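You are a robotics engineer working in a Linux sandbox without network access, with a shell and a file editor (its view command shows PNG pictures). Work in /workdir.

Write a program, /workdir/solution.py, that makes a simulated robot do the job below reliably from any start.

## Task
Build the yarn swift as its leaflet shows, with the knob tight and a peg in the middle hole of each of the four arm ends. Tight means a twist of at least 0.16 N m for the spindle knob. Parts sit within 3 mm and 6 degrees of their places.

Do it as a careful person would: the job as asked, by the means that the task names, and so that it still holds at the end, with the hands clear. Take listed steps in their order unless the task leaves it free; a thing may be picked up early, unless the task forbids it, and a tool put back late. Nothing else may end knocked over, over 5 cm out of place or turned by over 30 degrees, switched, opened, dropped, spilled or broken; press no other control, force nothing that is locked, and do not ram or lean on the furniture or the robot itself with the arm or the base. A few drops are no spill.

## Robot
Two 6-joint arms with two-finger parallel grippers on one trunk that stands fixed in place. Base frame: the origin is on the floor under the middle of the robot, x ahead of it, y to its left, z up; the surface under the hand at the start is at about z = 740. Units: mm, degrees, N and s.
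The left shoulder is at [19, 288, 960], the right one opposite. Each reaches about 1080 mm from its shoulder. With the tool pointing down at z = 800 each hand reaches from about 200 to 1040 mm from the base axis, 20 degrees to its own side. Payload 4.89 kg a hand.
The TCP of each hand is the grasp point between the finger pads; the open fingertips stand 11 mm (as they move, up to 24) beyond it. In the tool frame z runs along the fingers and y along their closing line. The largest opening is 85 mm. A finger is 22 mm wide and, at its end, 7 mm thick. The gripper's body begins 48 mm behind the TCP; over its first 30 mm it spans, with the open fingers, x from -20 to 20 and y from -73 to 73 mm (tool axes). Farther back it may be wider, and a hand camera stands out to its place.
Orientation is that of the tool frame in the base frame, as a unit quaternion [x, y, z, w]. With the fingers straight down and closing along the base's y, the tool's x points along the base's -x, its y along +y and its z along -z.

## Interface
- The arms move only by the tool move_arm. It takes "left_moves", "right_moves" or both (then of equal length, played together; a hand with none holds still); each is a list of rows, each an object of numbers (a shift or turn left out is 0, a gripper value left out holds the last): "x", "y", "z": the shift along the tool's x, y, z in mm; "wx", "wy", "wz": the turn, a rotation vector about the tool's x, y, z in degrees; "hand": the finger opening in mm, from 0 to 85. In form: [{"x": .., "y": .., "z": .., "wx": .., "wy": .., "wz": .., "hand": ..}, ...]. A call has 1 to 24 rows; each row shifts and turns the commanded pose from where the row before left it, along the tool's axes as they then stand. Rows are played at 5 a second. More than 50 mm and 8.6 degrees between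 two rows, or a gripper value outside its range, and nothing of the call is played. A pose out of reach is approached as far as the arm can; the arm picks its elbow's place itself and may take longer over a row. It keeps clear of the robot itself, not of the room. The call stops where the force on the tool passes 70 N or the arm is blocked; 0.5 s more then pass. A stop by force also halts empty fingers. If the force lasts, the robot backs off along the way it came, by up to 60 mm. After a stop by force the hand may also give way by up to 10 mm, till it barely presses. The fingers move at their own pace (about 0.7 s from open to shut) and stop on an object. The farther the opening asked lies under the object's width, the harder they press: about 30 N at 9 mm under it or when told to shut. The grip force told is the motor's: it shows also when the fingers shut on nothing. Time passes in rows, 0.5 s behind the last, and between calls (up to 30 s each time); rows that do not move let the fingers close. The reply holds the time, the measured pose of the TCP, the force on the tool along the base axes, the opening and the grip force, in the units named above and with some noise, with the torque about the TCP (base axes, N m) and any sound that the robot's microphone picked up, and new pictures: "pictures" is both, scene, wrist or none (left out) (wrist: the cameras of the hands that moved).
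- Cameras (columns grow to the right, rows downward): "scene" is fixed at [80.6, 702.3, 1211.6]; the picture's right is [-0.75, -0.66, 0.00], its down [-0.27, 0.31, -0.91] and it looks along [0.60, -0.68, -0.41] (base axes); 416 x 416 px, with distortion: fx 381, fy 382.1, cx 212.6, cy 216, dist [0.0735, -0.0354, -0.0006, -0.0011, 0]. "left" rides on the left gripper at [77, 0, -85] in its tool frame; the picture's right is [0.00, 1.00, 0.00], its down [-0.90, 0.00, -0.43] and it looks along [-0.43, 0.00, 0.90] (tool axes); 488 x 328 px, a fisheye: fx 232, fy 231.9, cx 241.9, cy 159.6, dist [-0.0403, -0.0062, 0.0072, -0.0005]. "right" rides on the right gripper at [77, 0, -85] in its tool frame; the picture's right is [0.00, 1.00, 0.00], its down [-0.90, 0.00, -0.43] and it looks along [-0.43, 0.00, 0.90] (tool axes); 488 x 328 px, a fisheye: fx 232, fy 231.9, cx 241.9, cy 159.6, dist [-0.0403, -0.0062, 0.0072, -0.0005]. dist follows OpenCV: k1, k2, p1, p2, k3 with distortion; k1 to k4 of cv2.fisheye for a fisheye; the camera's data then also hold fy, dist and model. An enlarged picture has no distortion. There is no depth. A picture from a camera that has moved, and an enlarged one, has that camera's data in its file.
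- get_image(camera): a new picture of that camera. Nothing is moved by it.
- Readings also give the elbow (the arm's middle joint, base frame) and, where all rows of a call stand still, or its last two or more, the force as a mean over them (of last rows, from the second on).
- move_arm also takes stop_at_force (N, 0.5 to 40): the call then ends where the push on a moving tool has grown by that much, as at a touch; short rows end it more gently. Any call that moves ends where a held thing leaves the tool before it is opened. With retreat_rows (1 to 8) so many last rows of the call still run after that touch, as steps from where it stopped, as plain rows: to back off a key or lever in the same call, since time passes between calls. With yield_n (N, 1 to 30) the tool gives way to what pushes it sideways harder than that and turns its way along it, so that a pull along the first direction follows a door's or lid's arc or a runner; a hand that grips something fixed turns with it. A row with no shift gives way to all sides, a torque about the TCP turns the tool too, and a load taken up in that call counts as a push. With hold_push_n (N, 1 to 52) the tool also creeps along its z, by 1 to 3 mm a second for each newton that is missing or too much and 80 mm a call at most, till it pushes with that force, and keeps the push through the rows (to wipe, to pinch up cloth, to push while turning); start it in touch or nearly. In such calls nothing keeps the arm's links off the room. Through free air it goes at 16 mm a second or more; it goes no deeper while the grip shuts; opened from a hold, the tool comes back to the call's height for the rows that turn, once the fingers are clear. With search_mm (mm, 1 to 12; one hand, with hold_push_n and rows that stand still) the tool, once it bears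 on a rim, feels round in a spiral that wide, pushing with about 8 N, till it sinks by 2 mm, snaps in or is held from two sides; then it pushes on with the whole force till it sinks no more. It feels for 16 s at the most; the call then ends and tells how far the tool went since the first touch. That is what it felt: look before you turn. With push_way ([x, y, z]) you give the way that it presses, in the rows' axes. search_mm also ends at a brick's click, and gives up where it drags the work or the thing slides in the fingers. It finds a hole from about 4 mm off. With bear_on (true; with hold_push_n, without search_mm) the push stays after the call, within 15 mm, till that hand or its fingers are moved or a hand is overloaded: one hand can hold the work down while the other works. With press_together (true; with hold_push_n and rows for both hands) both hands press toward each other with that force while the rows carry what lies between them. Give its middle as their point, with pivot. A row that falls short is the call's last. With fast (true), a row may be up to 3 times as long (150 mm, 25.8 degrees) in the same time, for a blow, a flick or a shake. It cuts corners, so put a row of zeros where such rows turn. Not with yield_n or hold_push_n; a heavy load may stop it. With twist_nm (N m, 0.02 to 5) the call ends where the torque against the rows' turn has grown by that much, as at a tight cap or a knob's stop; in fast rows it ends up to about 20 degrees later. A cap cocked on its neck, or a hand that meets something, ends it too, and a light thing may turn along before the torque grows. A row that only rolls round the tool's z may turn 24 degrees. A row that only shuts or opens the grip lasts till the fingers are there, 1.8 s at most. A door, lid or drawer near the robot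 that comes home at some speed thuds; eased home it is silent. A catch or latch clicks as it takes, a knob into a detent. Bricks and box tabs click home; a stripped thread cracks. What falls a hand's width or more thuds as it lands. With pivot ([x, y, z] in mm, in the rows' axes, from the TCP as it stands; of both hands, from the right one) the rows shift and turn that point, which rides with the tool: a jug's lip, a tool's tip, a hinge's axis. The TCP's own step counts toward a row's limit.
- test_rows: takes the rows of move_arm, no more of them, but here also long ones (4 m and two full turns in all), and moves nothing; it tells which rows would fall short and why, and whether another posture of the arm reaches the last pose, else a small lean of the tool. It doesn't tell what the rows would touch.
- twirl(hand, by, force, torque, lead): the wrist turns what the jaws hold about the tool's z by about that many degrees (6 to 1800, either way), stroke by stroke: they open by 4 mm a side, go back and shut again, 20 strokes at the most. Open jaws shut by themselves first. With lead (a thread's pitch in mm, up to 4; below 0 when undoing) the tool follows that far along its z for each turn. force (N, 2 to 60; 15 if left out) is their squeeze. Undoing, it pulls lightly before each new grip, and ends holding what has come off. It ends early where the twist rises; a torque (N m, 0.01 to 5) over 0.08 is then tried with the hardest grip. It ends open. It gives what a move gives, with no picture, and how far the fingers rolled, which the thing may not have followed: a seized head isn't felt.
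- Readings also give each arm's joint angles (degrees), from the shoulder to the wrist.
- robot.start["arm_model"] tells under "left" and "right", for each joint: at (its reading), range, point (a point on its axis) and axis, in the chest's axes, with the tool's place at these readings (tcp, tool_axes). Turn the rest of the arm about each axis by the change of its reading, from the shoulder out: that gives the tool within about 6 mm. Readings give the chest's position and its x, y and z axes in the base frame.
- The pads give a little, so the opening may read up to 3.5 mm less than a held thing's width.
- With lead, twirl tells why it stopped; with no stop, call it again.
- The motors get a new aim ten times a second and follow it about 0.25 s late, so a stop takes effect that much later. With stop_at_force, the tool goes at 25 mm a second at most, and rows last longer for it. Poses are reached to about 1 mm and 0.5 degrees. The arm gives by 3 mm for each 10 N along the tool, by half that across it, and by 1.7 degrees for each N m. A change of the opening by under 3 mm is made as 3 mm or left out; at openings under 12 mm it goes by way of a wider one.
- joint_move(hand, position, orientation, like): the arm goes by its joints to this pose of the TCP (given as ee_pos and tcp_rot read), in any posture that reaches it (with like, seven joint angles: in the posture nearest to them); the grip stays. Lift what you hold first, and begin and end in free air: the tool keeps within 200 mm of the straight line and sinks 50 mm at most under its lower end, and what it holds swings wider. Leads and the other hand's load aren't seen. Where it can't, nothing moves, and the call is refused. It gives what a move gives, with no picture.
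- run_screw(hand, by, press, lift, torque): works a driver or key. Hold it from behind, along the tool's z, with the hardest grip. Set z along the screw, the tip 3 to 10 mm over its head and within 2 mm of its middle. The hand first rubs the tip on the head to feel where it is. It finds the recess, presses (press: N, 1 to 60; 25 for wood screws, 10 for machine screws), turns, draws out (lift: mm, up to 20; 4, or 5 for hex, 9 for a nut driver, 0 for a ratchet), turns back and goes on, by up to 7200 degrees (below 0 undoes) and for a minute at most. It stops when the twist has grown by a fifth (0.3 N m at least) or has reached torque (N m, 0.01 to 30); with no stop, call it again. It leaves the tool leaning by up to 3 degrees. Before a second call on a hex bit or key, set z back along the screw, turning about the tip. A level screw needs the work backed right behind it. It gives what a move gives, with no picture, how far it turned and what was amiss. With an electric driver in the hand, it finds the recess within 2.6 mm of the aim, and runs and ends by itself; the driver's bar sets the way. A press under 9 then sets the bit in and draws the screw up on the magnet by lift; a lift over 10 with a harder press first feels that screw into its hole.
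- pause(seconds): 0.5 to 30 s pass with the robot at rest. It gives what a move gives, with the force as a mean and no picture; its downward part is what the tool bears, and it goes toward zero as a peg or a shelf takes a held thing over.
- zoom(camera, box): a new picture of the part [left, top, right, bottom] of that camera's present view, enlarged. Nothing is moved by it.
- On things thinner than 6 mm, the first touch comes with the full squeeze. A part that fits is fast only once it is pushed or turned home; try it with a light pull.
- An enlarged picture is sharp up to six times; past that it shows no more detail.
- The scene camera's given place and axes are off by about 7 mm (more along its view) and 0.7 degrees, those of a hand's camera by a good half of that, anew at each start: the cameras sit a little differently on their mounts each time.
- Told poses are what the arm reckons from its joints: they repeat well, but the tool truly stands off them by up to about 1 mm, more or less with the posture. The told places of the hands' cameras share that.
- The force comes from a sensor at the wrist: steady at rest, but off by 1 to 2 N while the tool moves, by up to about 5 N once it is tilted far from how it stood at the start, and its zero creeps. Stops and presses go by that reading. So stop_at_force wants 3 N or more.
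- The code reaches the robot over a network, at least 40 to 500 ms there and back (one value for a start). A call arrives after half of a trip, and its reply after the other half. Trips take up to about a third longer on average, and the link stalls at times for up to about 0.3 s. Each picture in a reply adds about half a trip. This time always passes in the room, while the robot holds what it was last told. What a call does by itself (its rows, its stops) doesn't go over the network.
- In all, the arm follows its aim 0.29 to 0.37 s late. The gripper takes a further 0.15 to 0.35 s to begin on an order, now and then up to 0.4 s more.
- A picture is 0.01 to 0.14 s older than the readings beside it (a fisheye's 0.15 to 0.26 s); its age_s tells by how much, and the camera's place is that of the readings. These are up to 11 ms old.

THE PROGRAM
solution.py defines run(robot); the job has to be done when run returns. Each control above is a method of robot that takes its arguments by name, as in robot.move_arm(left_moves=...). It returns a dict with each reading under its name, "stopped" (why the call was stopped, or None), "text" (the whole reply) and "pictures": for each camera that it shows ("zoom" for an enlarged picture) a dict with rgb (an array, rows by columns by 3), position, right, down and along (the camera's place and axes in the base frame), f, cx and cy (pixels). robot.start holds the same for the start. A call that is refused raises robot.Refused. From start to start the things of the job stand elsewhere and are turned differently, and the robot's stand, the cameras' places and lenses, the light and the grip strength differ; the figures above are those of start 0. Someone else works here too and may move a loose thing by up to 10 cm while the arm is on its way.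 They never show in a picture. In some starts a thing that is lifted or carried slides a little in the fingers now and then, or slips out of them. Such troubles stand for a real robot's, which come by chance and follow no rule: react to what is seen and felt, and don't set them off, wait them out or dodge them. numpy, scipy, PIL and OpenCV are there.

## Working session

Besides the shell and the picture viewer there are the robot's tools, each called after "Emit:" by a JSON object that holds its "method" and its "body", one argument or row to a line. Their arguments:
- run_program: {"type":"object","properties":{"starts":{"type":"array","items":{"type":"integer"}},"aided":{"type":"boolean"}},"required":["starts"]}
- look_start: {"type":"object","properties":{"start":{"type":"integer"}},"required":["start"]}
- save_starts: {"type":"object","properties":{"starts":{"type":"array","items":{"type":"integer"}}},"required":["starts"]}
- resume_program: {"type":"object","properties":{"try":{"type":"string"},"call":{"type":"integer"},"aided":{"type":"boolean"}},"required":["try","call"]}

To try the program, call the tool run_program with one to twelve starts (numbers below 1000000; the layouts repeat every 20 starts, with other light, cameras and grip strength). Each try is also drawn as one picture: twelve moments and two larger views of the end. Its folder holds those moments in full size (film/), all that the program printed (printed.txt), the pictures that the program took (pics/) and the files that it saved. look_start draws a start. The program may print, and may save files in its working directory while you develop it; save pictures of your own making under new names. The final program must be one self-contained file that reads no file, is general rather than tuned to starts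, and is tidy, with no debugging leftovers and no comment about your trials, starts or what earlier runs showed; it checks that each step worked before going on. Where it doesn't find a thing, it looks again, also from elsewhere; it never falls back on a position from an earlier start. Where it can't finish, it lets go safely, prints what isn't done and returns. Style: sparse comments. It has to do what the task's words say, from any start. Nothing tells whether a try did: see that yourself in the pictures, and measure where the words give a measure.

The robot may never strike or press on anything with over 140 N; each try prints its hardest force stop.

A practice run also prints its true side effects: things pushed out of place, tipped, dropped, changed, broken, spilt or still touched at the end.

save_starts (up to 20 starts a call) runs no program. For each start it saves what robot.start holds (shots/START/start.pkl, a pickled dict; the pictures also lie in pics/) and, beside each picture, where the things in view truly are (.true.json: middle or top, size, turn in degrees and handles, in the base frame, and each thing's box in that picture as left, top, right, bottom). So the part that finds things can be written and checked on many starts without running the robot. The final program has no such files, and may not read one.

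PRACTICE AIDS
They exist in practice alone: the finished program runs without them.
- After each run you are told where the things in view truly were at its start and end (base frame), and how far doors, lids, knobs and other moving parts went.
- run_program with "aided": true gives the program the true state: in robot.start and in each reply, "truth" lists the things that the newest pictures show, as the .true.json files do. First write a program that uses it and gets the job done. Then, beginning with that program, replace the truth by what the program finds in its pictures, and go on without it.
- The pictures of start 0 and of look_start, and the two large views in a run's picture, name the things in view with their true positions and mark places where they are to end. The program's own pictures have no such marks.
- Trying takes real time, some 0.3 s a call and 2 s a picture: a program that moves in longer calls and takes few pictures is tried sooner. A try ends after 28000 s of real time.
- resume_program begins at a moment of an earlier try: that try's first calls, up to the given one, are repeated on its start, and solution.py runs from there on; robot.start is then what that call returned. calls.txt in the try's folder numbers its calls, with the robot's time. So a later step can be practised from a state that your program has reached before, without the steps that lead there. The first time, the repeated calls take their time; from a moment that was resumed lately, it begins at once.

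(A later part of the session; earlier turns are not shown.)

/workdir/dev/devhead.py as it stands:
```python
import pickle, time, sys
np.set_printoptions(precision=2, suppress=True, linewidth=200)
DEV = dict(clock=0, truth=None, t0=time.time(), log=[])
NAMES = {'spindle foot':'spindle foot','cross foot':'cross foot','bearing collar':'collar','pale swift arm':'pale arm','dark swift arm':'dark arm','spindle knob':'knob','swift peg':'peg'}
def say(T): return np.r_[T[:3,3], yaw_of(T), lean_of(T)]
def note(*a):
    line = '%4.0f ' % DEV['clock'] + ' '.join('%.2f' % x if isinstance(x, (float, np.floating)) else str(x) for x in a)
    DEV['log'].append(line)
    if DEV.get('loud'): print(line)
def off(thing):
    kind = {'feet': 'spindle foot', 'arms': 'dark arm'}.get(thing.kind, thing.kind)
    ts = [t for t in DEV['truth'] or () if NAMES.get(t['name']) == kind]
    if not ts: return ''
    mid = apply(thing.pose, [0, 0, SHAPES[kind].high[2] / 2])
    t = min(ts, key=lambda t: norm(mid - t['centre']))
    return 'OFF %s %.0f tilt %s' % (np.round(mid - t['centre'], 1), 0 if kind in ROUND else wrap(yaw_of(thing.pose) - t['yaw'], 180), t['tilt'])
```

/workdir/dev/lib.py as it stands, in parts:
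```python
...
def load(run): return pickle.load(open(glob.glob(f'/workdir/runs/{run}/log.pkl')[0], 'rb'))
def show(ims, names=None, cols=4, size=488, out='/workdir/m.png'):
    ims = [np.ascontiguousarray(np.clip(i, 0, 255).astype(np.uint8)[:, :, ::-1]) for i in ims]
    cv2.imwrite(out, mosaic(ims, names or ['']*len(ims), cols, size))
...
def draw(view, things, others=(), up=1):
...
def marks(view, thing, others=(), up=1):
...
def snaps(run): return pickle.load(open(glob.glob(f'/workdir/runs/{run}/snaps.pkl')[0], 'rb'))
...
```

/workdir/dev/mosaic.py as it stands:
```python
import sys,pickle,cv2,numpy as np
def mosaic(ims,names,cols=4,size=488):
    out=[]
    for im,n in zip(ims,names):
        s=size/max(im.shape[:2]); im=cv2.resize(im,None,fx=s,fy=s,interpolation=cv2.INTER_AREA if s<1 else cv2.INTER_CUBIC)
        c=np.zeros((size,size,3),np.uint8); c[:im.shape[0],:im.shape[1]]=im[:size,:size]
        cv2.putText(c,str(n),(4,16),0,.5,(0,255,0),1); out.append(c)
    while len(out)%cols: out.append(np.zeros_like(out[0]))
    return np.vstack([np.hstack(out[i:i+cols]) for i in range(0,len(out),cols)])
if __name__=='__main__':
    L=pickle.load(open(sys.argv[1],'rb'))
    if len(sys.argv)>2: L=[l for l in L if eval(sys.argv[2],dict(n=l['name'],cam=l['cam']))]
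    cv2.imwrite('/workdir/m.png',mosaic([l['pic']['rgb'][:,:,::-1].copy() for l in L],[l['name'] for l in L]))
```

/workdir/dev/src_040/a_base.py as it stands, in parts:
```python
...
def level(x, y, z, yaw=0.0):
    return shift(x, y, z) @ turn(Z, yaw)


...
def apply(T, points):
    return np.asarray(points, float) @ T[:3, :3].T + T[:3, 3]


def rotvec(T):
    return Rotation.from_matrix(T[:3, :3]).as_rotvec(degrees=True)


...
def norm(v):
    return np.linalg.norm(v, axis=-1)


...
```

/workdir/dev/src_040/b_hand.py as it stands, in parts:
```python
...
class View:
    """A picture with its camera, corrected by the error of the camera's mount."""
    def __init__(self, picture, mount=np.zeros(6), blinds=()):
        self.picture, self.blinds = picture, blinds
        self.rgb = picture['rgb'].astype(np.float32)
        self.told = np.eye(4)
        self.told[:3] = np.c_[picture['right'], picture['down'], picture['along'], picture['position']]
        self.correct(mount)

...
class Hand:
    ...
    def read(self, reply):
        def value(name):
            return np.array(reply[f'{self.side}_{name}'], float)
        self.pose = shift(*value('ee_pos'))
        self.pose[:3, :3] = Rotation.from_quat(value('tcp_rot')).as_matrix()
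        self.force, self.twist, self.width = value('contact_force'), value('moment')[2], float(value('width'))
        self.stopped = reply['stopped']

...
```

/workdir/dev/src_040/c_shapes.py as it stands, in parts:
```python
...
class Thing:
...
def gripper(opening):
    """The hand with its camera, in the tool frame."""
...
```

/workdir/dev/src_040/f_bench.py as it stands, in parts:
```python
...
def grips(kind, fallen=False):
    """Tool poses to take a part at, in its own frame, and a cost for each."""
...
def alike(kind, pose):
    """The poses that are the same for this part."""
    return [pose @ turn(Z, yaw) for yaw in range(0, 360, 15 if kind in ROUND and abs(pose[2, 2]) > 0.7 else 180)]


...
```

Emit:
{"method": "resume_program", "body": {
  "try": "040_start104",
  "call": 188,
  "aided": true
}}

```text
start 104: the program ran to its end; ended at 260 s after 3 calls; force stops 0; side effects: sw high on the floor; sw base is still touched; picture: runs/042_start104/film.png
truly, at the start (base frame, mm): spindle foot middle [883.0, 69.0, 790.0], turned -77.0 degrees; cross foot middle [791.0, 358.0, 760.0], turned -93.0 degrees; bearing collar middle [894.0, 313.0, 766.0], turned -43.0 degrees; pale swift arm middle [634.0, 254.0, 759.0], turned -91.0 degrees; dark swift arm middle [691.0, -132.0, 759.0], turned -91.0 degrees; swift peg middle [784.0, -213.0, 810.0], turned -91.0 degrees; swift peg middle [783.0, -273.0, 810.0], turned -91.0 degrees; swift peg middle [844.0, -214.0, 810.0], turned -91.0 degrees; swift peg middle [843.0, -274.0, 810.0], turned -91.0 degrees; spindle knob middle [748.0, -118.0, 764.0], turned 88.0 degrees; swift board middle [767.0, 62.0, 753.0], turned -91.0 degrees
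truly, at the end (base frame, mm): spindle foot middle [813.0, 175.0, 806.0], turned -75.0 degrees; cross foot middle [791.0, 358.0, 760.0], turned -93.0 degrees; bearing collar middle [894.0, 313.0, 766.0], turned -43.0 degrees; pale swift arm middle [634.0, 254.0, 759.0], turned -91.0 degrees; dark swift arm middle [58.0, -290.0, 107.0], turned 161.0 degrees; swift peg middle [784.0, -213.0, 810.0], turned -91.0 degrees; swift peg middle [783.0, -273.0, 810.0], turned -91.0 degrees; swift peg middle [844.0, -214.0, 810.0], turned -91.0 degrees; swift peg middle [843.0, -274.0, 810.0], turned -91.0 degrees; spindle knob middle [748.0, -119.0, 764.0], turned 88.0 degrees; swift board middle [767.0, 62.0, 753.0], turned -91.0 degrees; swift leaflet middle [1076.0, 157.0, 873.0], turned -91.0 degrees
left_ee_pos [800.5, 166.1, 852.3]
left_tcp_rot [-0.256, 0.945, 0.055, 0.195]
left_width 5.5
right_ee_pos [612.0, -369.1, 1021.1]
right_tcp_rot [0.004, 1.0, 0.001, 0.0]
left_elbow [343.9, 342.0, 1266.8]
right_elbow [124.9, -423.1, 1380.0]
spindle foot [813.0, 175.0, 806.0] -75.0 13
cross foot [791.0, 358.0, 760.0] -93.0 0
bearing collar [894.0, 313.0, 766.0] -43.0 0
pale swift arm [634.0, 254.0, 759.0] -91.0 0
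dark swift arm [603.0, -177.0, 759.0] -91.0 0
swift peg [784.0, -213.0, 810.0] -91.0 0
swift peg [783.0, -273.0, 810.0] -91.0 0
swift peg [844.0, -214.0, 810.0] -91.0 0
swift peg [843.0, -274.0, 810.0] -91.0 0
spindle knob [748.0, -119.0, 764.0] 88.0 0
swift board [767.0, 62.0, 753.0] -91.0 0
swift leaflet [1076.0, 157.0, 873.0] -91.0 0
```

```bash
cd /workdir && ls runs/042_start104 runs/042_start104/pics runs/042_start104/film; cat runs/042_start104/calls.txt | tail -5
```

```text
runs/042_start104:
calls.txt
film
film.png
pics
printed.txt
solution.py

runs/042_start104/film:
00_0s.png
01_18s.png
02_42s.png
03_65s.png
04_84s.png
05_101s.png
06_122s.png
07_145s.png
08_172s.png
09_204s.png
10_239s.png
11_260s.png

runs/042_start104/pics:
221_scene.json
221_scene.png
222_left.json
222_left.png
223_right.json
223_right.png
187 255.2 s move_arm
188 258.4 s move_arm
189 258.7 s get_image
190 259.1 s get_image
191 259.6 s get_image
```

View /workdir/runs/042_start104/film.png

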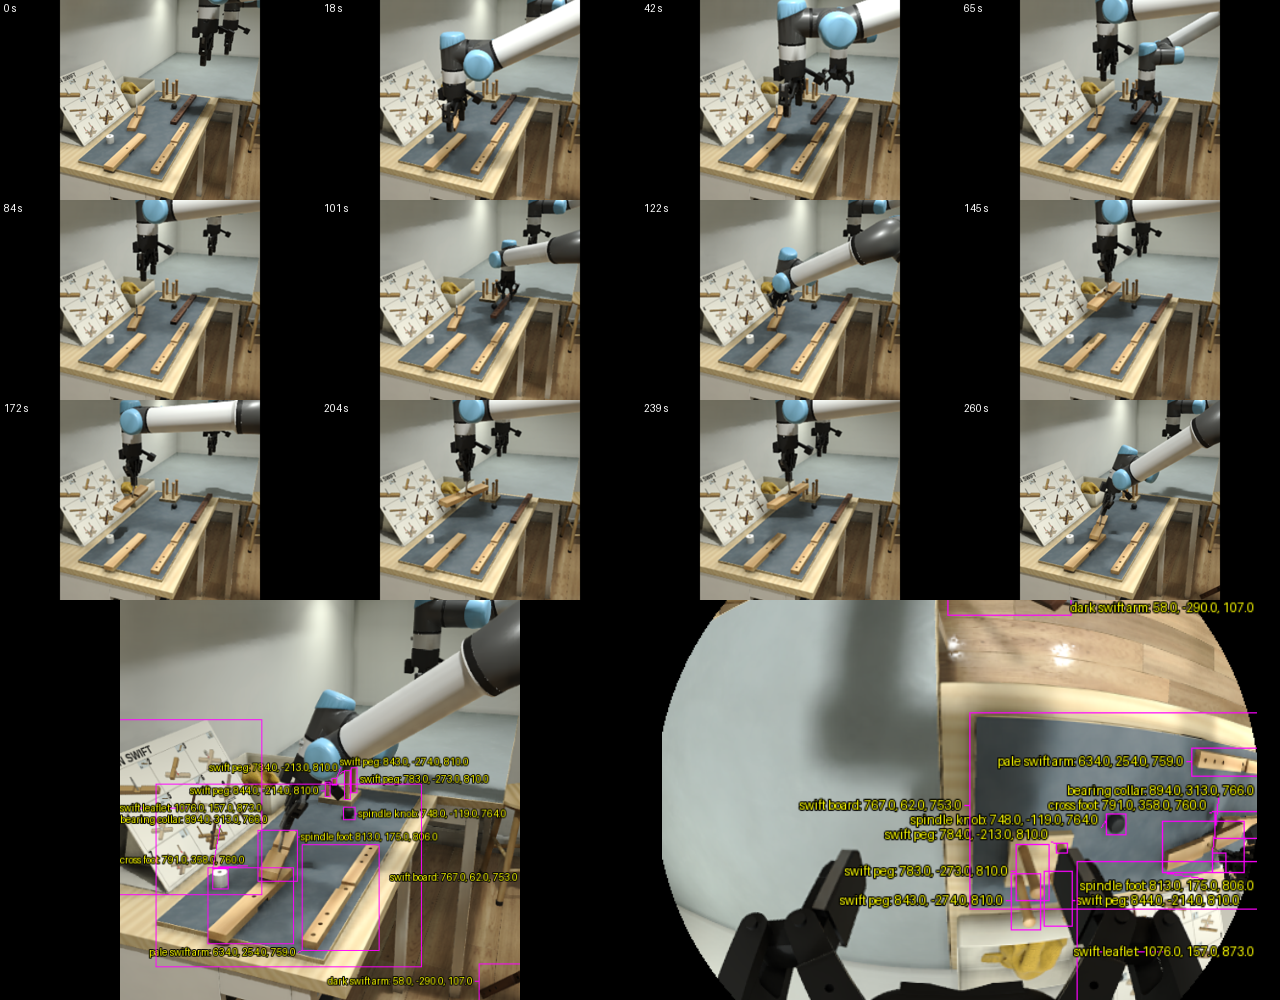

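```bash
cd /workdir && cat > /tmp/w3.py <<'E'
exec(open('/workdir/dev/lib.py').read())
d='/workdir/runs/042_start104/'
fs=['film/10_239s.png','pics/221_scene.png','pics/222_left.png','pics/223_right.png']
show([cv2.imread(d+f)[:,:,::-1] for f in fs], fs, 2, 600)
E
python3 /tmp/w3.py
```

```text
(no output)
```

View /workdir/m.png

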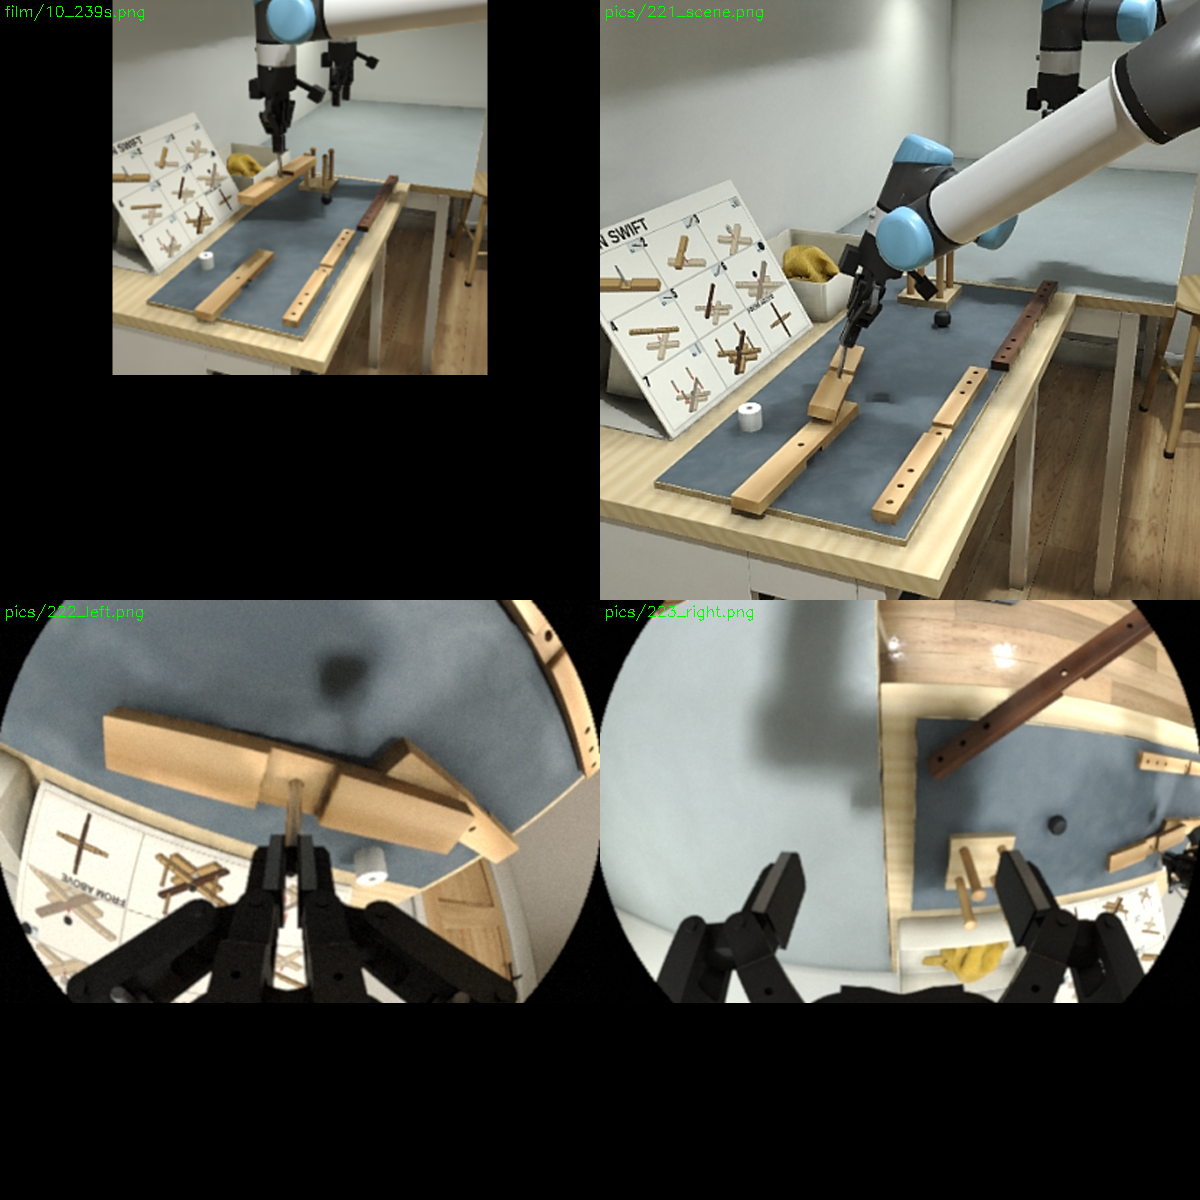

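```bash
cd /workdir && ls dev; sed -n 84,135p runs/040_start104/calls.txt | awk '{printf "%s:%s:%s ", $1,$2,substr($4,1,4)}'; echo; ls runs/040_start104/pics/*.png | sed 's/.*\///;s/.png//' | sed -n 40,75p | tr '\n' ' '; echo; grep -n "^ *[0-9]* \(--\|site\|load\|put\|gripped\)" runs/041_start104/notes.txt | head -20 | cut -c1-160
```

```text
build.sh
cal0.py
collect.py
devhead.py
devtail.py
ed.py
exp_assemble.py
exp_force.py
exp_knob.py
exp_noise.py
exp_peg.py
explib.py
final_040.py
holefit.py
lib.py
margins.py
mosaic.py
mount.pkl
plansim.py
resume.py
sabotage.py
src_023
src_025
src_027
src_031
src_033
src_035
src_036
src_040
undef.py
v0.py
84:136.6:move 85:140.4:move 86:142.9:move 87:143.2:get_ 88:143.7:get_ 89:144.6:zoom 90:145.4:zoom 91:146.1:zoom 92:146.7:zoom 93:147.7:zoom 94:148.3:zoom 95:148.9:zoom 96:150.0:zoom 97:151.1:zoom 98:152.1:zoom 99:153.2:zoom 100:154.4:zoom 101:156.0:zoom 102:157.2:zoom 103:158.4:zoom 104:159.9:zoom 105:160.4:zoom 106:161.0:zoom 107:161.5:zoom 108:162.0:zoom 109:164.6:move 110:166.5:move 111:166.8:get_ 112:167.3:get_ 113:168.3:zoom 114:168.9:zoom 115:172.0:move 116:175.2:move 117:175.5:zoom 118:176.0:zoom 119:177.5:move 120:180.0:move 121:183.0:move 122:185.6:move 123:186.1:get_ 124:186.6:get_ 125:187.4:zoom 126:188.3:zoom 127:188.9:zoom 128:189.4:zoom 129:190.1:zoom 130:191.1:zoom 131:191.7:zoom 132:192.3:zoom 133:193.3:zoom 134:194.3:zoom 135:195.5:zoom 
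078_zoom 084_zoom 085_zoom 089_zoom 090_zoom 093_zoom 094_zoom 100_zoom 101_zoom 107_left 108_right 109_zoom 111_zoom 112_zoom 113_zoom 114_zoom 115_zoom 116_zoom 117_zoom 118_zoom 119_zoom 120_zoom 122_zoom 123_zoom 124_zoom 125_zoom 126_zoom 127_zoom 128_zoom 129_zoom 131_zoom 134_left 135_right 136_zoom 137_zoom 141_zoom 
19:  68 site [ -0. -30.   0. 125.   0.] 32.95
20:  68 -- pick dark arm call 49
23:  98 gripped dark arm left 29.90 [-0.6 -0.2  0.6]
24: 102 load dark arm [ 0.05 -0.15 -0.72  0.21  0.18] 0.76 OFF [ 0.1 -0.2 -0.6] 0 tilt 0
25: 107 put dark arm [ 1.04  0.12 -0.92  0.12  0.03] [-1.1  1.4  1.9]
27: 111 -- pick spindle foot call 69
30: 126 gripped spindle foot left 8.10 [0.  0.7 1.2]
31: 130 load spindle foot [ 0.48  0.22 -0.55 -0.1   0.75] 0.56 OFF [-0.9 -0.8 -0.5] -0 tilt 0
32: 130 load again [ 0.33  0.23 -0.47 -0.22  1.04] 0.51 OFF [-1.2 -0.7 -0.5] -0 tilt 0
33: 136 put spindle foot [ 0.1   0.57 -0.48 -0.03  0.35] [-0.6  0.4  0.2]
35: 139 -- pick cross foot call 88
38: 154 gripped cross foot left 40.00 [-0.5  0.4  1.1]
39: 155 -- stack  call 97
41: 162 load cross foot [-0.16 -0.49 -0.73  0.13  0.58] 0.98 OFF [-0.7 -1.3 -0.2] 0 tilt 0
43: 167 -- lower  call 107
49: 201 -- pick collar call 114
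52: 215 gripped collar left 32.00 [-0.7  0.5  0.5]
53: 216 -- stack  call 122
55: 223 load collar [ 0.59 -0.12  0.85 -0.    1.79] 0.80 OFF [-0.6 -0.9  1.1] 0 tilt 0
57: 228 -- lower  call 131
```

```bash
cd /workdir && cat dev/plansim.py | head -60; cat > /tmp/w4.py <<'E'
exec(open('/workdir/dev/lib.py').read())
import os, json
d = '/workdir/runs/040_start104/pics/'
fs = sorted([f for f in os.listdir(d) if f.endswith('zoom.png')], key=lambda f: int(f.split('_')[0]))
last=None
for f in fs:
    j=json.load(open(d+f.replace('png','json')))
    if j['position'][2] < 1000 and int(f.split('_')[0])>85: print(f, np.round(j['position']), j['f'], end=' | ')
print(j.keys())
E
python3 /tmp/w4.py
```

```text
exec(open('/workdir/dev/lib.py').read())
class Fake:
    def __init__(s, st): s.start = st
def layouts():
    import re
    txt = open('/workdir/layouts.txt').read().split('\n')
    for s in range(20):
        items = re.findall(r'\| ([a-z ]+) (-?\d+),(-?\d+) y(-?\d+)', txt[2*s+1])
        yield s, [(n, float(x), float(y), float(a)) for n, x, y, a in items]
def bench(s, items):
    b = Job(Fake(pickle.load(open(f'/workdir/shots/{s}/start.pkl','rb'))))
    pegs = []
    for n, x, y, a in items:
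        k = {'bearing collar':'collar','spindle knob':'knob'}.get(n, n)
        if k == 'board': b.mat = level(x, y, 751, wrap(a+90))
        elif k == 'peg': pegs.append((x, y)); b.loose.append(Thing('peg', shift(x, y, 753)))
        elif k in SEATS: b.loose.append(Thing(k, level(x, y, 751, a)))
    b.loose.append(Thing('stand', level(*np.mean(pegs, 0), 751, yaw_of(b.mat))))
    for h in b.hands:
        def move(*goals, h=h, opening=None, **k):
            h.pose = h.aim = goals[-1]; h.width = opening or h.width; return True
        h.move = move; h.grip = lambda w, h=h: setattr(h, 'width', w)
        h.move(b.mat @ level(-40, 210*h.sign, 300) @ DOWN)
    return b
def carry(b, w, lift):
    h, k = w.hand, w.thing.kind
    b.give_way_to(h); b.travel(h, shift(z=HOVER) @ w.thing.pose @ w.grip, WIDTHS[k] + 14)
    h.move(shift(z=20) @ w.thing.pose @ w.grip); h.width = WIDTHS[k]; h.held = Thing(k, inv(w.grip)); b.take_off(w.thing)
    b.travel(h, shift(z=lift) @ w.goal @ w.grip); h.held = None; h.move(shift(z=70) @ w.goal @ w.grip, opening=WIDTHS[k] + 14)
def simulate(b):
    DEV['loud'] = False; DEV['log'].clear()
    t0 = time.time(); b.base = b.choose_site(); out = ['site %s %.1fs' % (say(inv(b.mat) @ b.base)[[0,1,3]].round(), time.time()-t0)]
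    while len(b.built) < 6:
        w = b.next_move()
        if w is None: raise Trouble('no way')
        k = w.thing.kind
        out.append('%s:%s%.0f' % (k[:2], w.hand.side[0], w.cost))
        if norm((w.goal-b.base)[:2,3]) > 1:
            carry(b, w, 20); b.loose.append(Thing(k, w.goal)); out[-1] = 'PARK ' + out[-1]
        else:
            carry(b, w, TIP - SEATS[k][2,3] + 14 if b.built else 20); b.built.append(k)
    b.base = shift(*(b.turning_site(w.hand) - b.base[:3,3])) @ b.base
    t0 = time.time()
    while len(b.filled) < 4:
        way, spin = b.next_peg()
        if way is None: raise Trouble('no peg way')
        if spin == b.spin:
            e = min(b.empty(), key=lambda end: norm((b.hole(end) - way.goal)[:3, 3])); carry(b, way, 30); b.filled.append(e); out.append('p%d' % e)
        else:
            b.spin = spin; out.append('spin%d%s' % (b.spin, '' if b.turns_freely() else '!'))
            if len(out) > 30: raise Trouble('loop')
    return ' '.join(out) + ' %.1fs ' % (time.time() - t0) + ' '.join(l[5:24] for l in DEV['log'] if 'travel' in l)
if __name__ == '__main__':
    for s, items in layouts():
        try: print(s, simulate(bench(s, items)))
        except Trouble as e: print(s, '!!', e)
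089_zoom.png [790. 125. 929.] 298.9 | 090_zoom.png [790. 125. 929.] 861.9 | 093_zoom.png [791. 125. 885.] 217.3 | 094_zoom.png [791. 125. 885.] 671.8 | 100_zoom.png [656.  50. 886.] 113.8 | 101_zoom.png [656.  50. 886.] 482.7 | 141_zoom.png [747.  82. 899.] 113.8 | 142_zoom.png [747.  82. 899.] 482.7 | 175_zoom.png [640. 350. 904.] 113.8 | 176_zoom.png [640. 350. 904.] 482.7 | 220_zoom.png [711. 113. 899.] 113.8 | 221_zoom.png [711. 113. 899.] 482.7 | 321_zoom.png [726. 105. 899.] 113.8 | 322_zoom.png [726. 105. 899.] 482.7 | 326_zoom.png [726. 102. 901.] 113.8 | 327_zoom.png [726. 102. 901.] 482.7 | dict_keys(['position', 'right', 'down', 'along', 'f', 'cx', 'cy', 'age_s'])
```

```bash
cd /workdir && cat > /tmp/w5.py <<'E'
exec(open('/workdir/dev/lib.py').read())
import os, json
d = '/workdir/runs/040_start104/pics/'
sn = snaps('041_start104')
mount, _, _, camera = sn[-1]['hands'][0]
def pic(n):
    f = d + '%03d_zoom.' % n; j = json.load(open(f + 'json')); j['rgb'] = cv2.imread(f + 'png')[:, :, ::-1]; return j
def slid(n):
    views = [View(pic(n + k), mount) for k in (0, 1)]
    tool = views[0].told @ inv(camera)
    for v in views: v.blinds = [Thing('hand', tool, gripper(6))]
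    return views, tool
if __name__ == '__main__':
    views, tool = slid(93)
    start = level(883, 69, 751, -77)
    G = grips('spindle foot')[0]
    cands = [(norm(rotvec(inv(s @ g) @ tool)), i, k) for k, s in enumerate(alike('spindle foot', start)) for i, g in enumerate(G)]
    e, i, k = min(cands); print(e, i, k); held = inv(G[i]); pickle.dump(held, open('/tmp/held104.pkl', 'wb'))
    ims = []
    for n in (100, 141, 175, 220):
        views, tool = slid(n)
        load = Thing('spindle foot', tool @ held)
        pads = level(*apply(tool, 12 * Z), np.degrees(np.arctan2(tool[0, 1], -tool[1, 1])))
        a = fit(load, views, (0, 1, 5, .7, 5, .7), [], pads); b = fit(load, views, (10, 1, 15, 1, 20, 3), [], pads)
        print(n, say(load.pose), a[1], b[1])
        ims += [draw(v, [load]) for v in views]
    show(ims, None, 4, 380)
E
python3 /tmp/w5.py
```

```text
0.2212986553033887 15 0
100 [762.3   30.55 787.09 -55.41   0.  ] 0.1875 0.1726688258205557
141 [805.35 172.57 800.27  13.31   0.79] 0.1744186046511628 0.12727272727272726
175 [715.76 270.58 806.92 -91.3    1.06] 0.1346153846153846 0.09836065573770492
220 [805.13 168.76 802.44 -14.61   1.32] 0.13541666666666666 0.14773987687464188
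```

View /workdir/m.png

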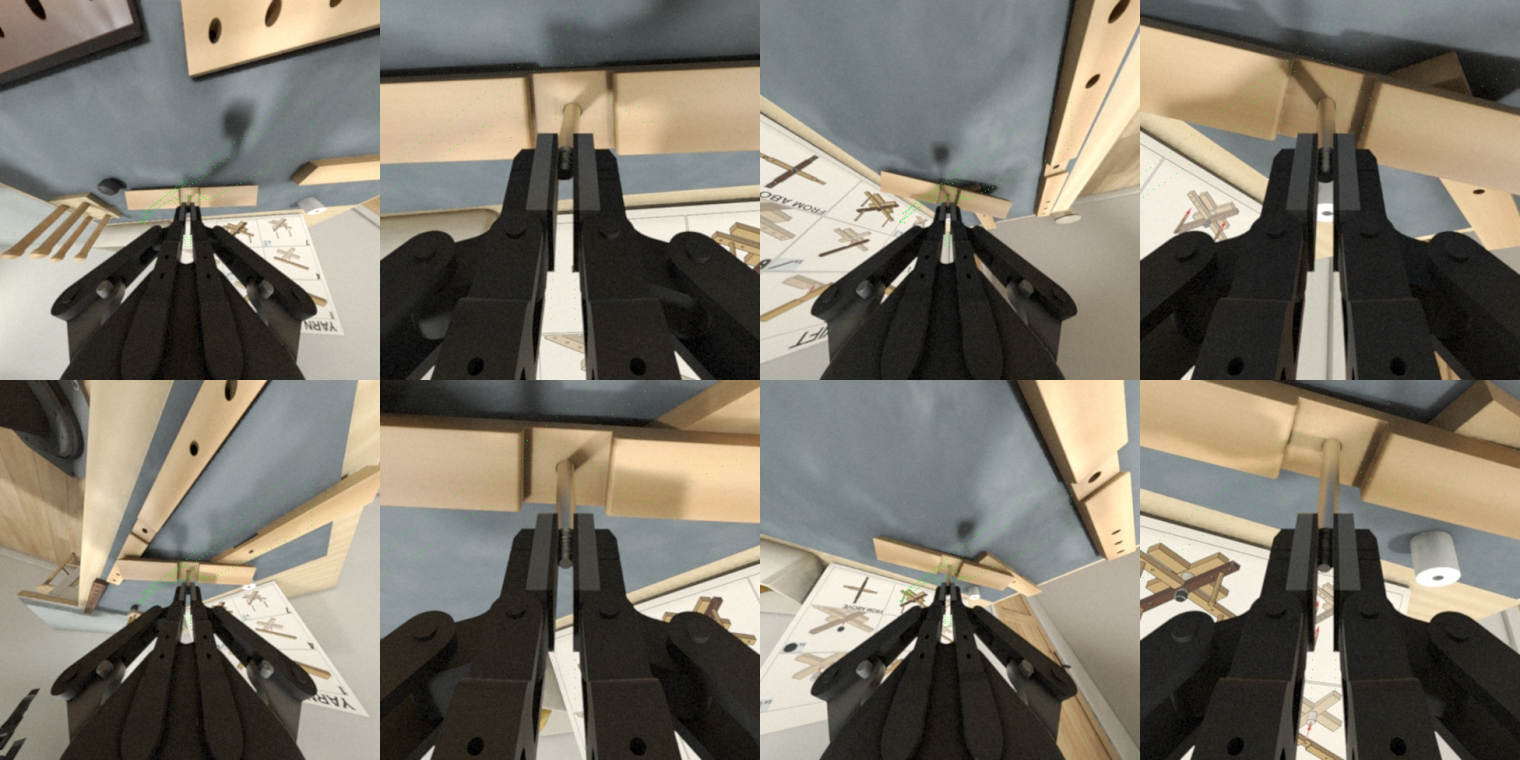

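```bash
cd /workdir && cat > /tmp/w6.py <<'E'
__name__ = 'x'
exec(open('/tmp/w5.py').read())
held = pickle.load(open('/tmp/held104.pkl', 'rb'))
ims = []
for n in (100, 141, 175, 220, 321, 326):
    views, tool = slid(n)
    load = Thing('spindle foot', tool @ held)
    pads = level(*apply(tool, 12 * Z), np.degrees(np.arctan2(tool[0, 1], -tool[1, 1])))
    t0 = time.time()
    fits = [fit(load.at(load.pose @ level(0, 0, -sunk, yaw)), views, (5, 1, 12, 1, 12, 8), [], pads) for sunk in (0, 20, 40) for yaw in range(-84, 90, 14)]
    fits.sort(key=lambda f: -f[1])
    print(n, '%.1fs' % (time.time() - t0), [(say(inv(load.pose) @ f.pose).round(), round(s, 2)) for f, s in fits[:4]])
    f, s = fit(fits[0][0], views, (5, 1, 5, 3, 8, 3), [], pads); print('   ', say(inv(load.pose) @ f.pose), s, say(f.pose))
    ims += [marks(v, f) for v in views]
show(ims[:8], None, 4, 380)
E
timeout 500 python3 /tmp/w6.py
```

```text
100 2.6s [(array([ 14.,  14., -13., -42.,  18.]), np.float64(0.48)), (array([ 11.,  12., -16.,  47.,  10.]), np.float64(0.46)), (array([  9.,   9.,  -8., -41.,  14.]), np.float64(0.45)), (array([  5.,   7., -11.,  36.,   9.]), np.float64(0.37))]
    [ 18.94  21.2  -17.61 -41.61  22.95] 0.6543130703439668 [790.6   27.02 769.62 -97.02  23.24]
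141 2.7s [(array([ 11.,  11., -11., -60.,  16.]), np.float64(0.37)), (array([ 10.,  10., -12., -60.,  15.]), np.float64(0.35)), (array([ 11.,  12., -16.,  35.,  13.]), np.float64(0.35)), (array([  7.,   9., -13.,  36.,  10.]), np.float64(0.35))]
    [ 15.45  14.66 -11.13 -58.49  26.12] 0.4782608695652174 [817.21 190.35 789.29 -45.14  26.56]
175 2.6s [(array([ 14.,  12., -25., -48.,  13.]), np.float64(0.61)), (array([ 13.,  11., -22., -49.,  14.]), np.float64(0.59)), (array([ 13.,  13., -25., -48.,  13.]), np.float64(0.57)), (array([ 11.,  10., -21., -48.,  13.]), np.float64(0.55))]
    [ 14.49  13.42 -24.52 -48.54  15.6 ] 0.5789473684210527 [ 729.18  255.43  782.8  -139.82   16.74]
220 2.6s [(array([ 12.,  14., -37., -62.,  12.]), np.float64(0.7)), (array([ 12.,  14., -36., -61.,  12.]), np.float64(0.68)), (array([ 10.,  12., -34., -62.,  10.]), np.float64(0.64)), (array([  5.,   6., -28., -63.,   7.]), np.float64(0.6))]
    [ 11.89  13.83 -36.46 -61.28  12.  ] 0.7196497738400772 [820.75 179.74 766.41 -75.78  13.33]
321 2.7s [(array([  5.,   7., -32., -70.,   6.]), np.float64(0.66)), (array([  9.,  12., -37., -68.,   9.]), np.float64(0.64)), (array([  5.,   7., -32., -70.,   4.]), np.float64(0.61)), (array([ 11.,  12., -39., -68.,  10.]), np.float64(0.57))]
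    [  8.77  11.98 -36.61 -67.73   8.89] 0.6287403188779973 [813.8  194.52 766.1  -67.79  10.25]
326 2.5s [(array([  4.,   7., -31., -69.,   6.]), np.float64(0.65)), (array([ 10.,  13., -38., -68.,  10.]), np.float64(0.63)), (array([  2.,   4., -28., -72.,   2.]), np.float64(0.47)), (array([  6.,   8., -33., -70.,   5.]), np.float64(0.47))]
    [  8.83  12.86 -36.42 -67.35   9.28] 0.6864717139761284 [812.96 189.84 765.55 -67.97   9.53]
```

View /workdir/m.png

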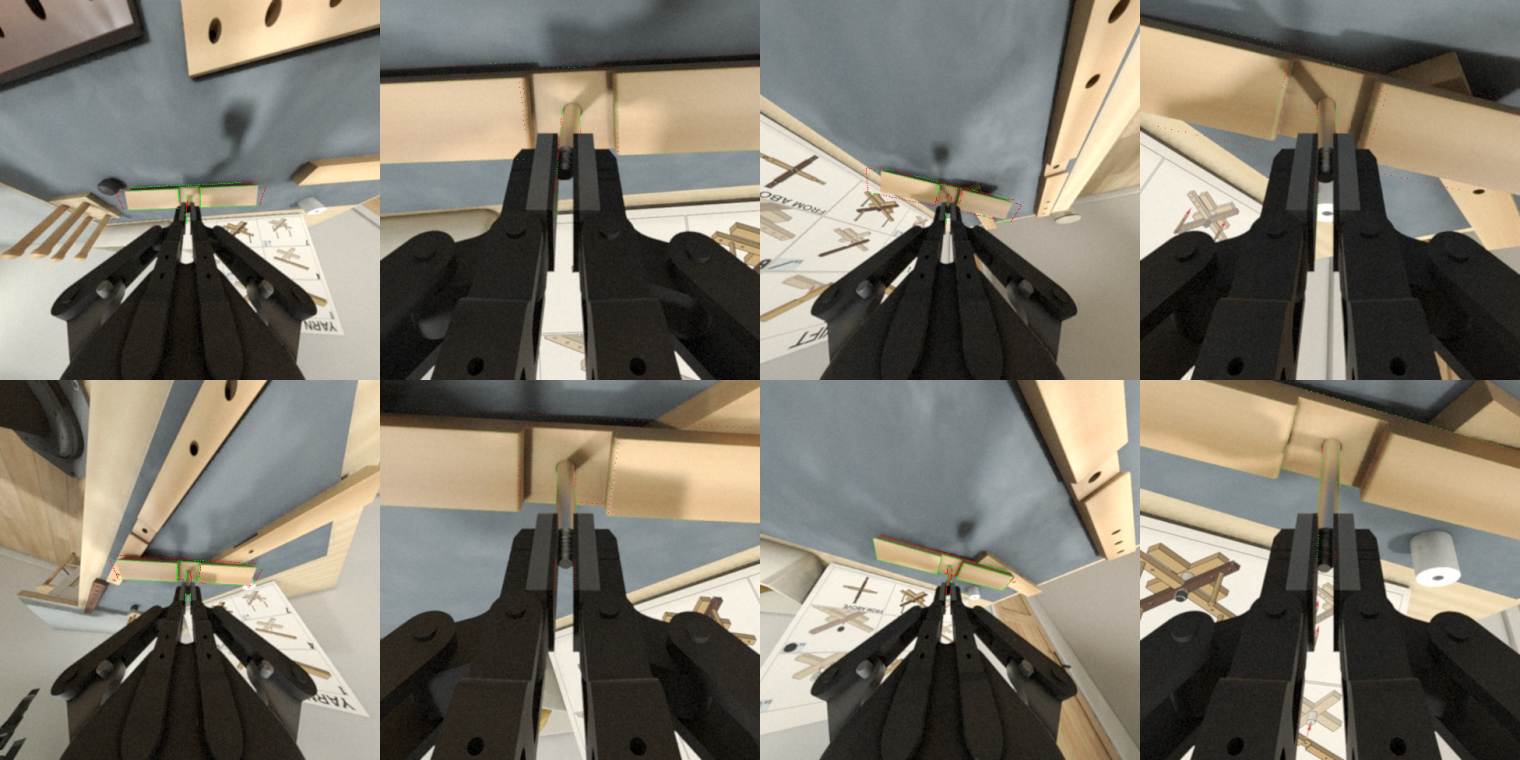

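```bash
cd /workdir && cat > /tmp/w7.py <<'E'
import glob, pickle, re, numpy as np
for d in sorted(glob.glob('/workdir/runs/0[2-4]*')):
    try: notes = open(d + '/notes.txt').read().split('\n'); log = pickle.load(open(d + '/log.pkl', 'rb'))
    except Exception: continue
    if int(d.split('/')[-1][:3]) < 30: continue
    tr = [f['truth'] for f in log['fits'] if f['truth']]
    seq = []
    for l in notes:
        if 'peg touch' in l: seq.append([])
        if 'peg push' in l: seq[-1].append(l.split()[4][:4])
    if len(seq) < 4: continue
    z = ''
    if tr:
        for t in tr[::-1]:
            p = [x for x in t if x['name'] == 'swift peg' and x['centre'][2] > 840]
            if len(p) == 4: z = [int(x['centre'][2]) for x in p]; break
    print(d.split('/')[-1], ' | '.join(' '.join(s) for s in seq), z)
E
timeout 550 python3 /tmp/w7.py | tail -45
```

```text
031_start10 18.6 | 15.1 | 12.0 | 12.0 [859, 859, 860, 859]
031_start2 15.7 | 18.6 | 13.3 | 18.7 [859, 858, 859, 859]
031_start3 14.1 | 15.3 | 15.1 | 17.4 [859, 859, 858, 859]
031_start4 12.0 | 14.6 | 14.2 | 13.4 [858, 859, 859, 859]
031_start5 13.9 | 12.5 | 12.3 | 13.5 [859, 859, 859, 859]
031_start6 14.3 | 14.3 | 13.2 | 14.7 [859, 858, 859, 859]
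031_start7 13.3 | 18.2 | 14.3 | 11.0 19.0 [859, 858, 858, 859]
031_start9 12.9 | 14.4 | 12.5 | 14.8 [859, 858, 859, 858]
032_start11 14.2 | 15.5 | 13.3 | 15.1 [859, 859, 858, 859]
032_start16 14.1 | 13.8 | 14.4 | 14.1 [858, 859, 859, 858]
032_start17 12.7 | 13.8 | 12.3 | -0.6 3.44 1.02 | 16.0 [859, 859, 858, 859]
033_start20 14.7 | 12.9 | 13.3 | 14.4 [858, 859, 859, 859]
033_start22 12.9 | 13.7 | 14.2 | 12.5 [859, 859, 860, 858]
033_start32 13.1 | 11.5 12.5 | 16.6 | 15.3 [859, 859, 859, 859]
033_start33 13.0 | 13.2 | 12.9 | 14.5 [859, 859, 858, 859]
033_start34 11.5 19.2 | 13.9 | 13.5 | 15.2 [859, 859, 858, 859]
033_start35 14.0 | 18.9 | 11.3 11.6 11.7 | 14.5 [858, 859, 858, 859]
033_start36 12.7 | 12.7 | 0.08 0.21 -0.1 | 12.9 | 12.7 [859, 859, 859, 859]
033_start37 14.6 | 13.1 | 13.5 | 14.4 [859, 858, 858, 859]
033_start38 13.1 | 13.0 | 12.0 | 18.9 [859, 859, 859, 859]
033_start39 13.4 | 13.2 | 12.9 | 14.0 [859, 859, 859, 859]
033_start41 14.4 | 13.9 | 14.0 | 14.4 [859, 859, 858, 859]
034_start31 15.1 | 13.2 | 16.8 | 10.9 14.8 [859, 858, 859, 859]
036_start43 14.7 | 13.7 | 13.4 | 14.2 [858, 859, 858, 859]
036_start44 12.0 | 14.7 | 12.3 | 16.2 [859, 859, 859, 859]
036_start47 13.8 | 12.9 | 13.9 | 13.0 [859, 859, 859, 859]
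036_start48 14.3 | 11.4 13.2 | 13.4 | 13.1 [859, 858, 859, 859]
036_start49 14.4 | 13.0 | 13.4 | 14.8 [858, 859, 858, 859]
036_start50 12.8 | 13.5 | 13.8 | 14.2 [859, 859, 858, 859]
036_start51 14.1 | 13.0 | 13.5 | 5.56 7.33 10.9 [858, 859, 862, 859]
041_start104 14.6 | 13.2 | 13.6 | 13.3 [858, 859, 859, 859]
041_start107 11.2 12.0 | 12.9 | 13.5 | 9.51 10.3 11.6 [859, 859, 860, 859]
```

```bash
cd /workdir && for r in 036_start51 041_start107; do echo == $r; awk '/-- set_peg /{n++} n>=3' runs/$r/notes.txt | grep -v "lands\|sees\|travel" | cut -c1-150 | head -48; done
```

```text
== 036_start51
1142 -- set_peg  call 690
1146 SABOTAGE peg 0 [([560.0, -35.0, 851.0], 2), ([640.0, 156.0, 859.0], 1), ([790.0, -215.0, 810.0], 0), ([790.0, -275.0, 810.0], 0)]
1146 TROUBLE the peg slipped out of the fingers
1146 -- recover  call 693
1156 spot stand right [ 759.41 -243.58  751.     -0.08    0.  ] 0.95 
1156 spot arms right [695.18  23.94 798.66  23.08   2.9 ] 0.67 OFF [-0.2  0.7 -1.4] 0 tilt 3
1156 feet [694.52  24.23 751.    19.45   0.  ] 0.64 OFF [-0.5  1.2 -0. ] -90 tilt 0
1156 -- set_pegs  call 706
1156 -- pick peg call 706
1169 see peg [ 0.11 -0.26  0.   -0.    0.  ] 0.90 OFF [-0.7  1.1  0.5] 0 tilt 0
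1172 see peg [ 0.43 -0.02  0.   -0.    0.  ] 0.91 OFF [-0.5  0.8  0.5] 0 tilt 0
1178 gripped peg right 14.40 [-0.3  0.   1.1]
1179 -- set_peg  call 715
1186 see pale arm [-0.19 -0.5  -0.01 -0.28  0.81] 0.94 OFF [-0.2  1.  -0. ] -0 tilt 0
1186 load peg [ 0.05  0.01 -0.32  0.    0.12] 0.88 OFF [-0.   0.7 -0.4] 0 tilt 0
1190 arrive [-0.06  0.14  0.37] [-0.22 -0.09  0.16]
1195 peg touch [  0.25   0.38 -13.22] 13.22 [-0.7  0.4  1.6] True
1201 load peg [-0.12  0.3   0.43 -0.    0.07] 0.68 OFF [-0.2  0.4 -0.2] 0 tilt 6
1201 peg push 18 13.53 [ -0.62   2.84 -27.4 ] [0.1 0.2 5.4] True
1205 peg level [ 0.6 -2.   0.4]
1208 -- turn_arms  call 732
1211 see arms [ 0.97  0.86 -0.05 -0.99  2.2 ] 0.86 OFF [-0.1  0.9 -0.1] -0 tilt 2
1211 see feet [ 0.07 -0.03  0.04  0.39  0.  ] 0.48 OFF [0.2 1.  0. ] 1 tilt 0
1218 gripped pale arm right 30.00 [-0.2  0.7  1.4]
1232 see arms [-0.02 -0.68 -0.26  0.15  0.99] 0.90 OFF [ 0.1  0.7 -0.3] -0 tilt 1
1232 see feet [ 0.11 -0.02 -0.06 -0.26  0.  ] 0.94 OFF [ 0.   0.5 -0.1] -0 tilt 0
1232 -- pick peg call 743
1240 see peg [ 0.04 -0.18  0.   -0.    0.  ] 0.83 OFF [-0.5  1.2  0.5] 0 tilt 0
1244 see peg [-0.38 -0.43 -0.    0.    0.  ] 0.95 OFF [-0.9  0.8  0.5] 0 tilt 0
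1249 gripped peg right 14.80 [-0.2  0.4  1.1]
1250 -- set_peg  call 751
1258 see dark arm [ 0.   -0.09  0.02  0.06  1.05] 0.88 OFF [0.1 0.7 0. ] 0 tilt 1
1258 load peg [ 0.41  0.49  0.81 -0.    0.43] 0.80 OFF [-0.6  0.9  0.4] 0 tilt 0
1261 arrive [ 0.23 -0.21  0.22] [ 0.17  0.33 -0.  ]
1266 peg touch [ -0.1    0.07 -14.17] 11.79 [-0.4  0.3  2.1] True
1272 load peg [-0.05  0.31  1.25 -0.    0.22] 0.78 OFF [-0.7  0.7  2.5] 0 tilt 3
1272 peg push 18 5.56 [ -1.8   -0.77 -22.15] [-1.8  0.4  6.4] True
1276 load peg [-0.02  0.17  1.9   0.    0.31] 0.68 OFF [-0.2  1.   0.8] 0 tilt 4
1276 peg push 25 7.33 [ -2.5   -1.31 -24.82] [-2.5 -0.1  9. ] True
1279 load peg [-0.39 -0.04 -1.52  0.    0.34] 0.67 OFF [-0.3  0.5 -1. ] 0 tilt 4
1279 peg push 32 10.92 [ -2.57  -0.63 -28.63] [-1.9  0.2  9.6] True
1283 peg level [-0.8  0.2  4.4]
== 041_start107
 606 -- set_peg  call 413
 617 see dark arm [ 0.98 -1.26 -0.02 -0.76  2.52] 0.95 OFF [ 0.3  0.5 -0. ] 0 tilt 3
 617 load peg [-0.01  1.07  0.26  0.    0.59] 0.92 OFF [-0.5  0.2 -0. ] 0 tilt 1
 619 arrive [0.71 0.01 0.52] [-0.75 -0.24 -0.01]
 624 peg touch [ -0.12  -0.   -19.68] 13.53 [-0.3  0.8  1.6] True
 631 load peg [-0.54 -0.04  4.15  0.    0.2 ] 0.73 OFF [-0.6  0.5  0.6] 0 tilt 5
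 631 peg push 18 13.55 [ -2.41  -0.56 -33.75] [0.  0.4 6.1] True
 634 peg level [-0.7  2.2  0.1]
 637 -- turn_arms  call 431
 647 see arms [ 1.31 -0.97 -0.05 -0.22  0.72] 0.94 OFF [-0.1  0.2 -0.1] 0 tilt 0
 647 see feet [ 0.12 -0.02  0.01  0.47  0.  ] 0.53 OFF [-0.3  0.3  0. ] -0 tilt 0
 653 gripped pale arm left 30.00 [-1.   0.9  0.4]
 666 see arms [-0.05  0.26 -0.28 -0.77  0.95] 0.74 OFF [-0.6 -0.8 -0.3] -1 tilt 0
 666 see feet [-0.14  0.04  0.02  0.09  0.  ] 0.68 OFF [-0.3  0.1  0. ] -0 tilt 0
 666 -- pick peg call 443
 673 see peg [-0.17 -0.96 -0.    0.    0.  ] 0.93 OFF [ 0.3 -0.   0.5] 0 tilt 0
 676 see peg [0.34 0.5  0.   0.   0.  ] 0.98 OFF [0.7 0.5 0.5] 0 tilt 0
 680 gripped peg right 14.70 [-0.2  2.7  0.9]
 682 -- set_peg  call 451
 689 see pale arm [-0.74 -1.54 -0.07  0.45  0.57] 0.94 OFF [-0.2  0.8 -0.1] 0 tilt 0
 689 load peg [-0.52 -0.61 -0.51 -0.    0.53] 0.76 OFF [ 0.7  0.1 -0.9] 0 tilt 1
 691 arrive [0.91 0.71 0.02] [0.18 0.77 0.11]
 696 peg touch [  0.48   0.03 -11.97] 12.90 [-0.2  0.   1.9] True
 701 load peg [ 0.2  -0.15  4.14 -0.    0.26] 0.75 OFF [1.2 0.1 0.6] 0 tilt 4
 701 peg push 18 9.51 [ -1.96   0.38 -22.77] [-0.4 -0.3  6.2] True
 704 load peg [ 0.09  0.57 -0.01  0.    0.25] 0.76 OFF [1.4 0.4 0.2] 0 tilt 4
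 704 peg push 25 10.31 [ -2.5   -0.19 -24.17] [-0.3  0.2  7.9] True
 707 load peg [-0.07 -0.38  0.03 -0.    0.06] 0.75 OFF [0.4 0.5 0.5] 0 tilt 4
 707 peg push 32 11.60 [ -2.69  -0.34 -25.82] [-1.  -0.1  8.9] True
 710 peg level [2.5 1.3 1.9]
```

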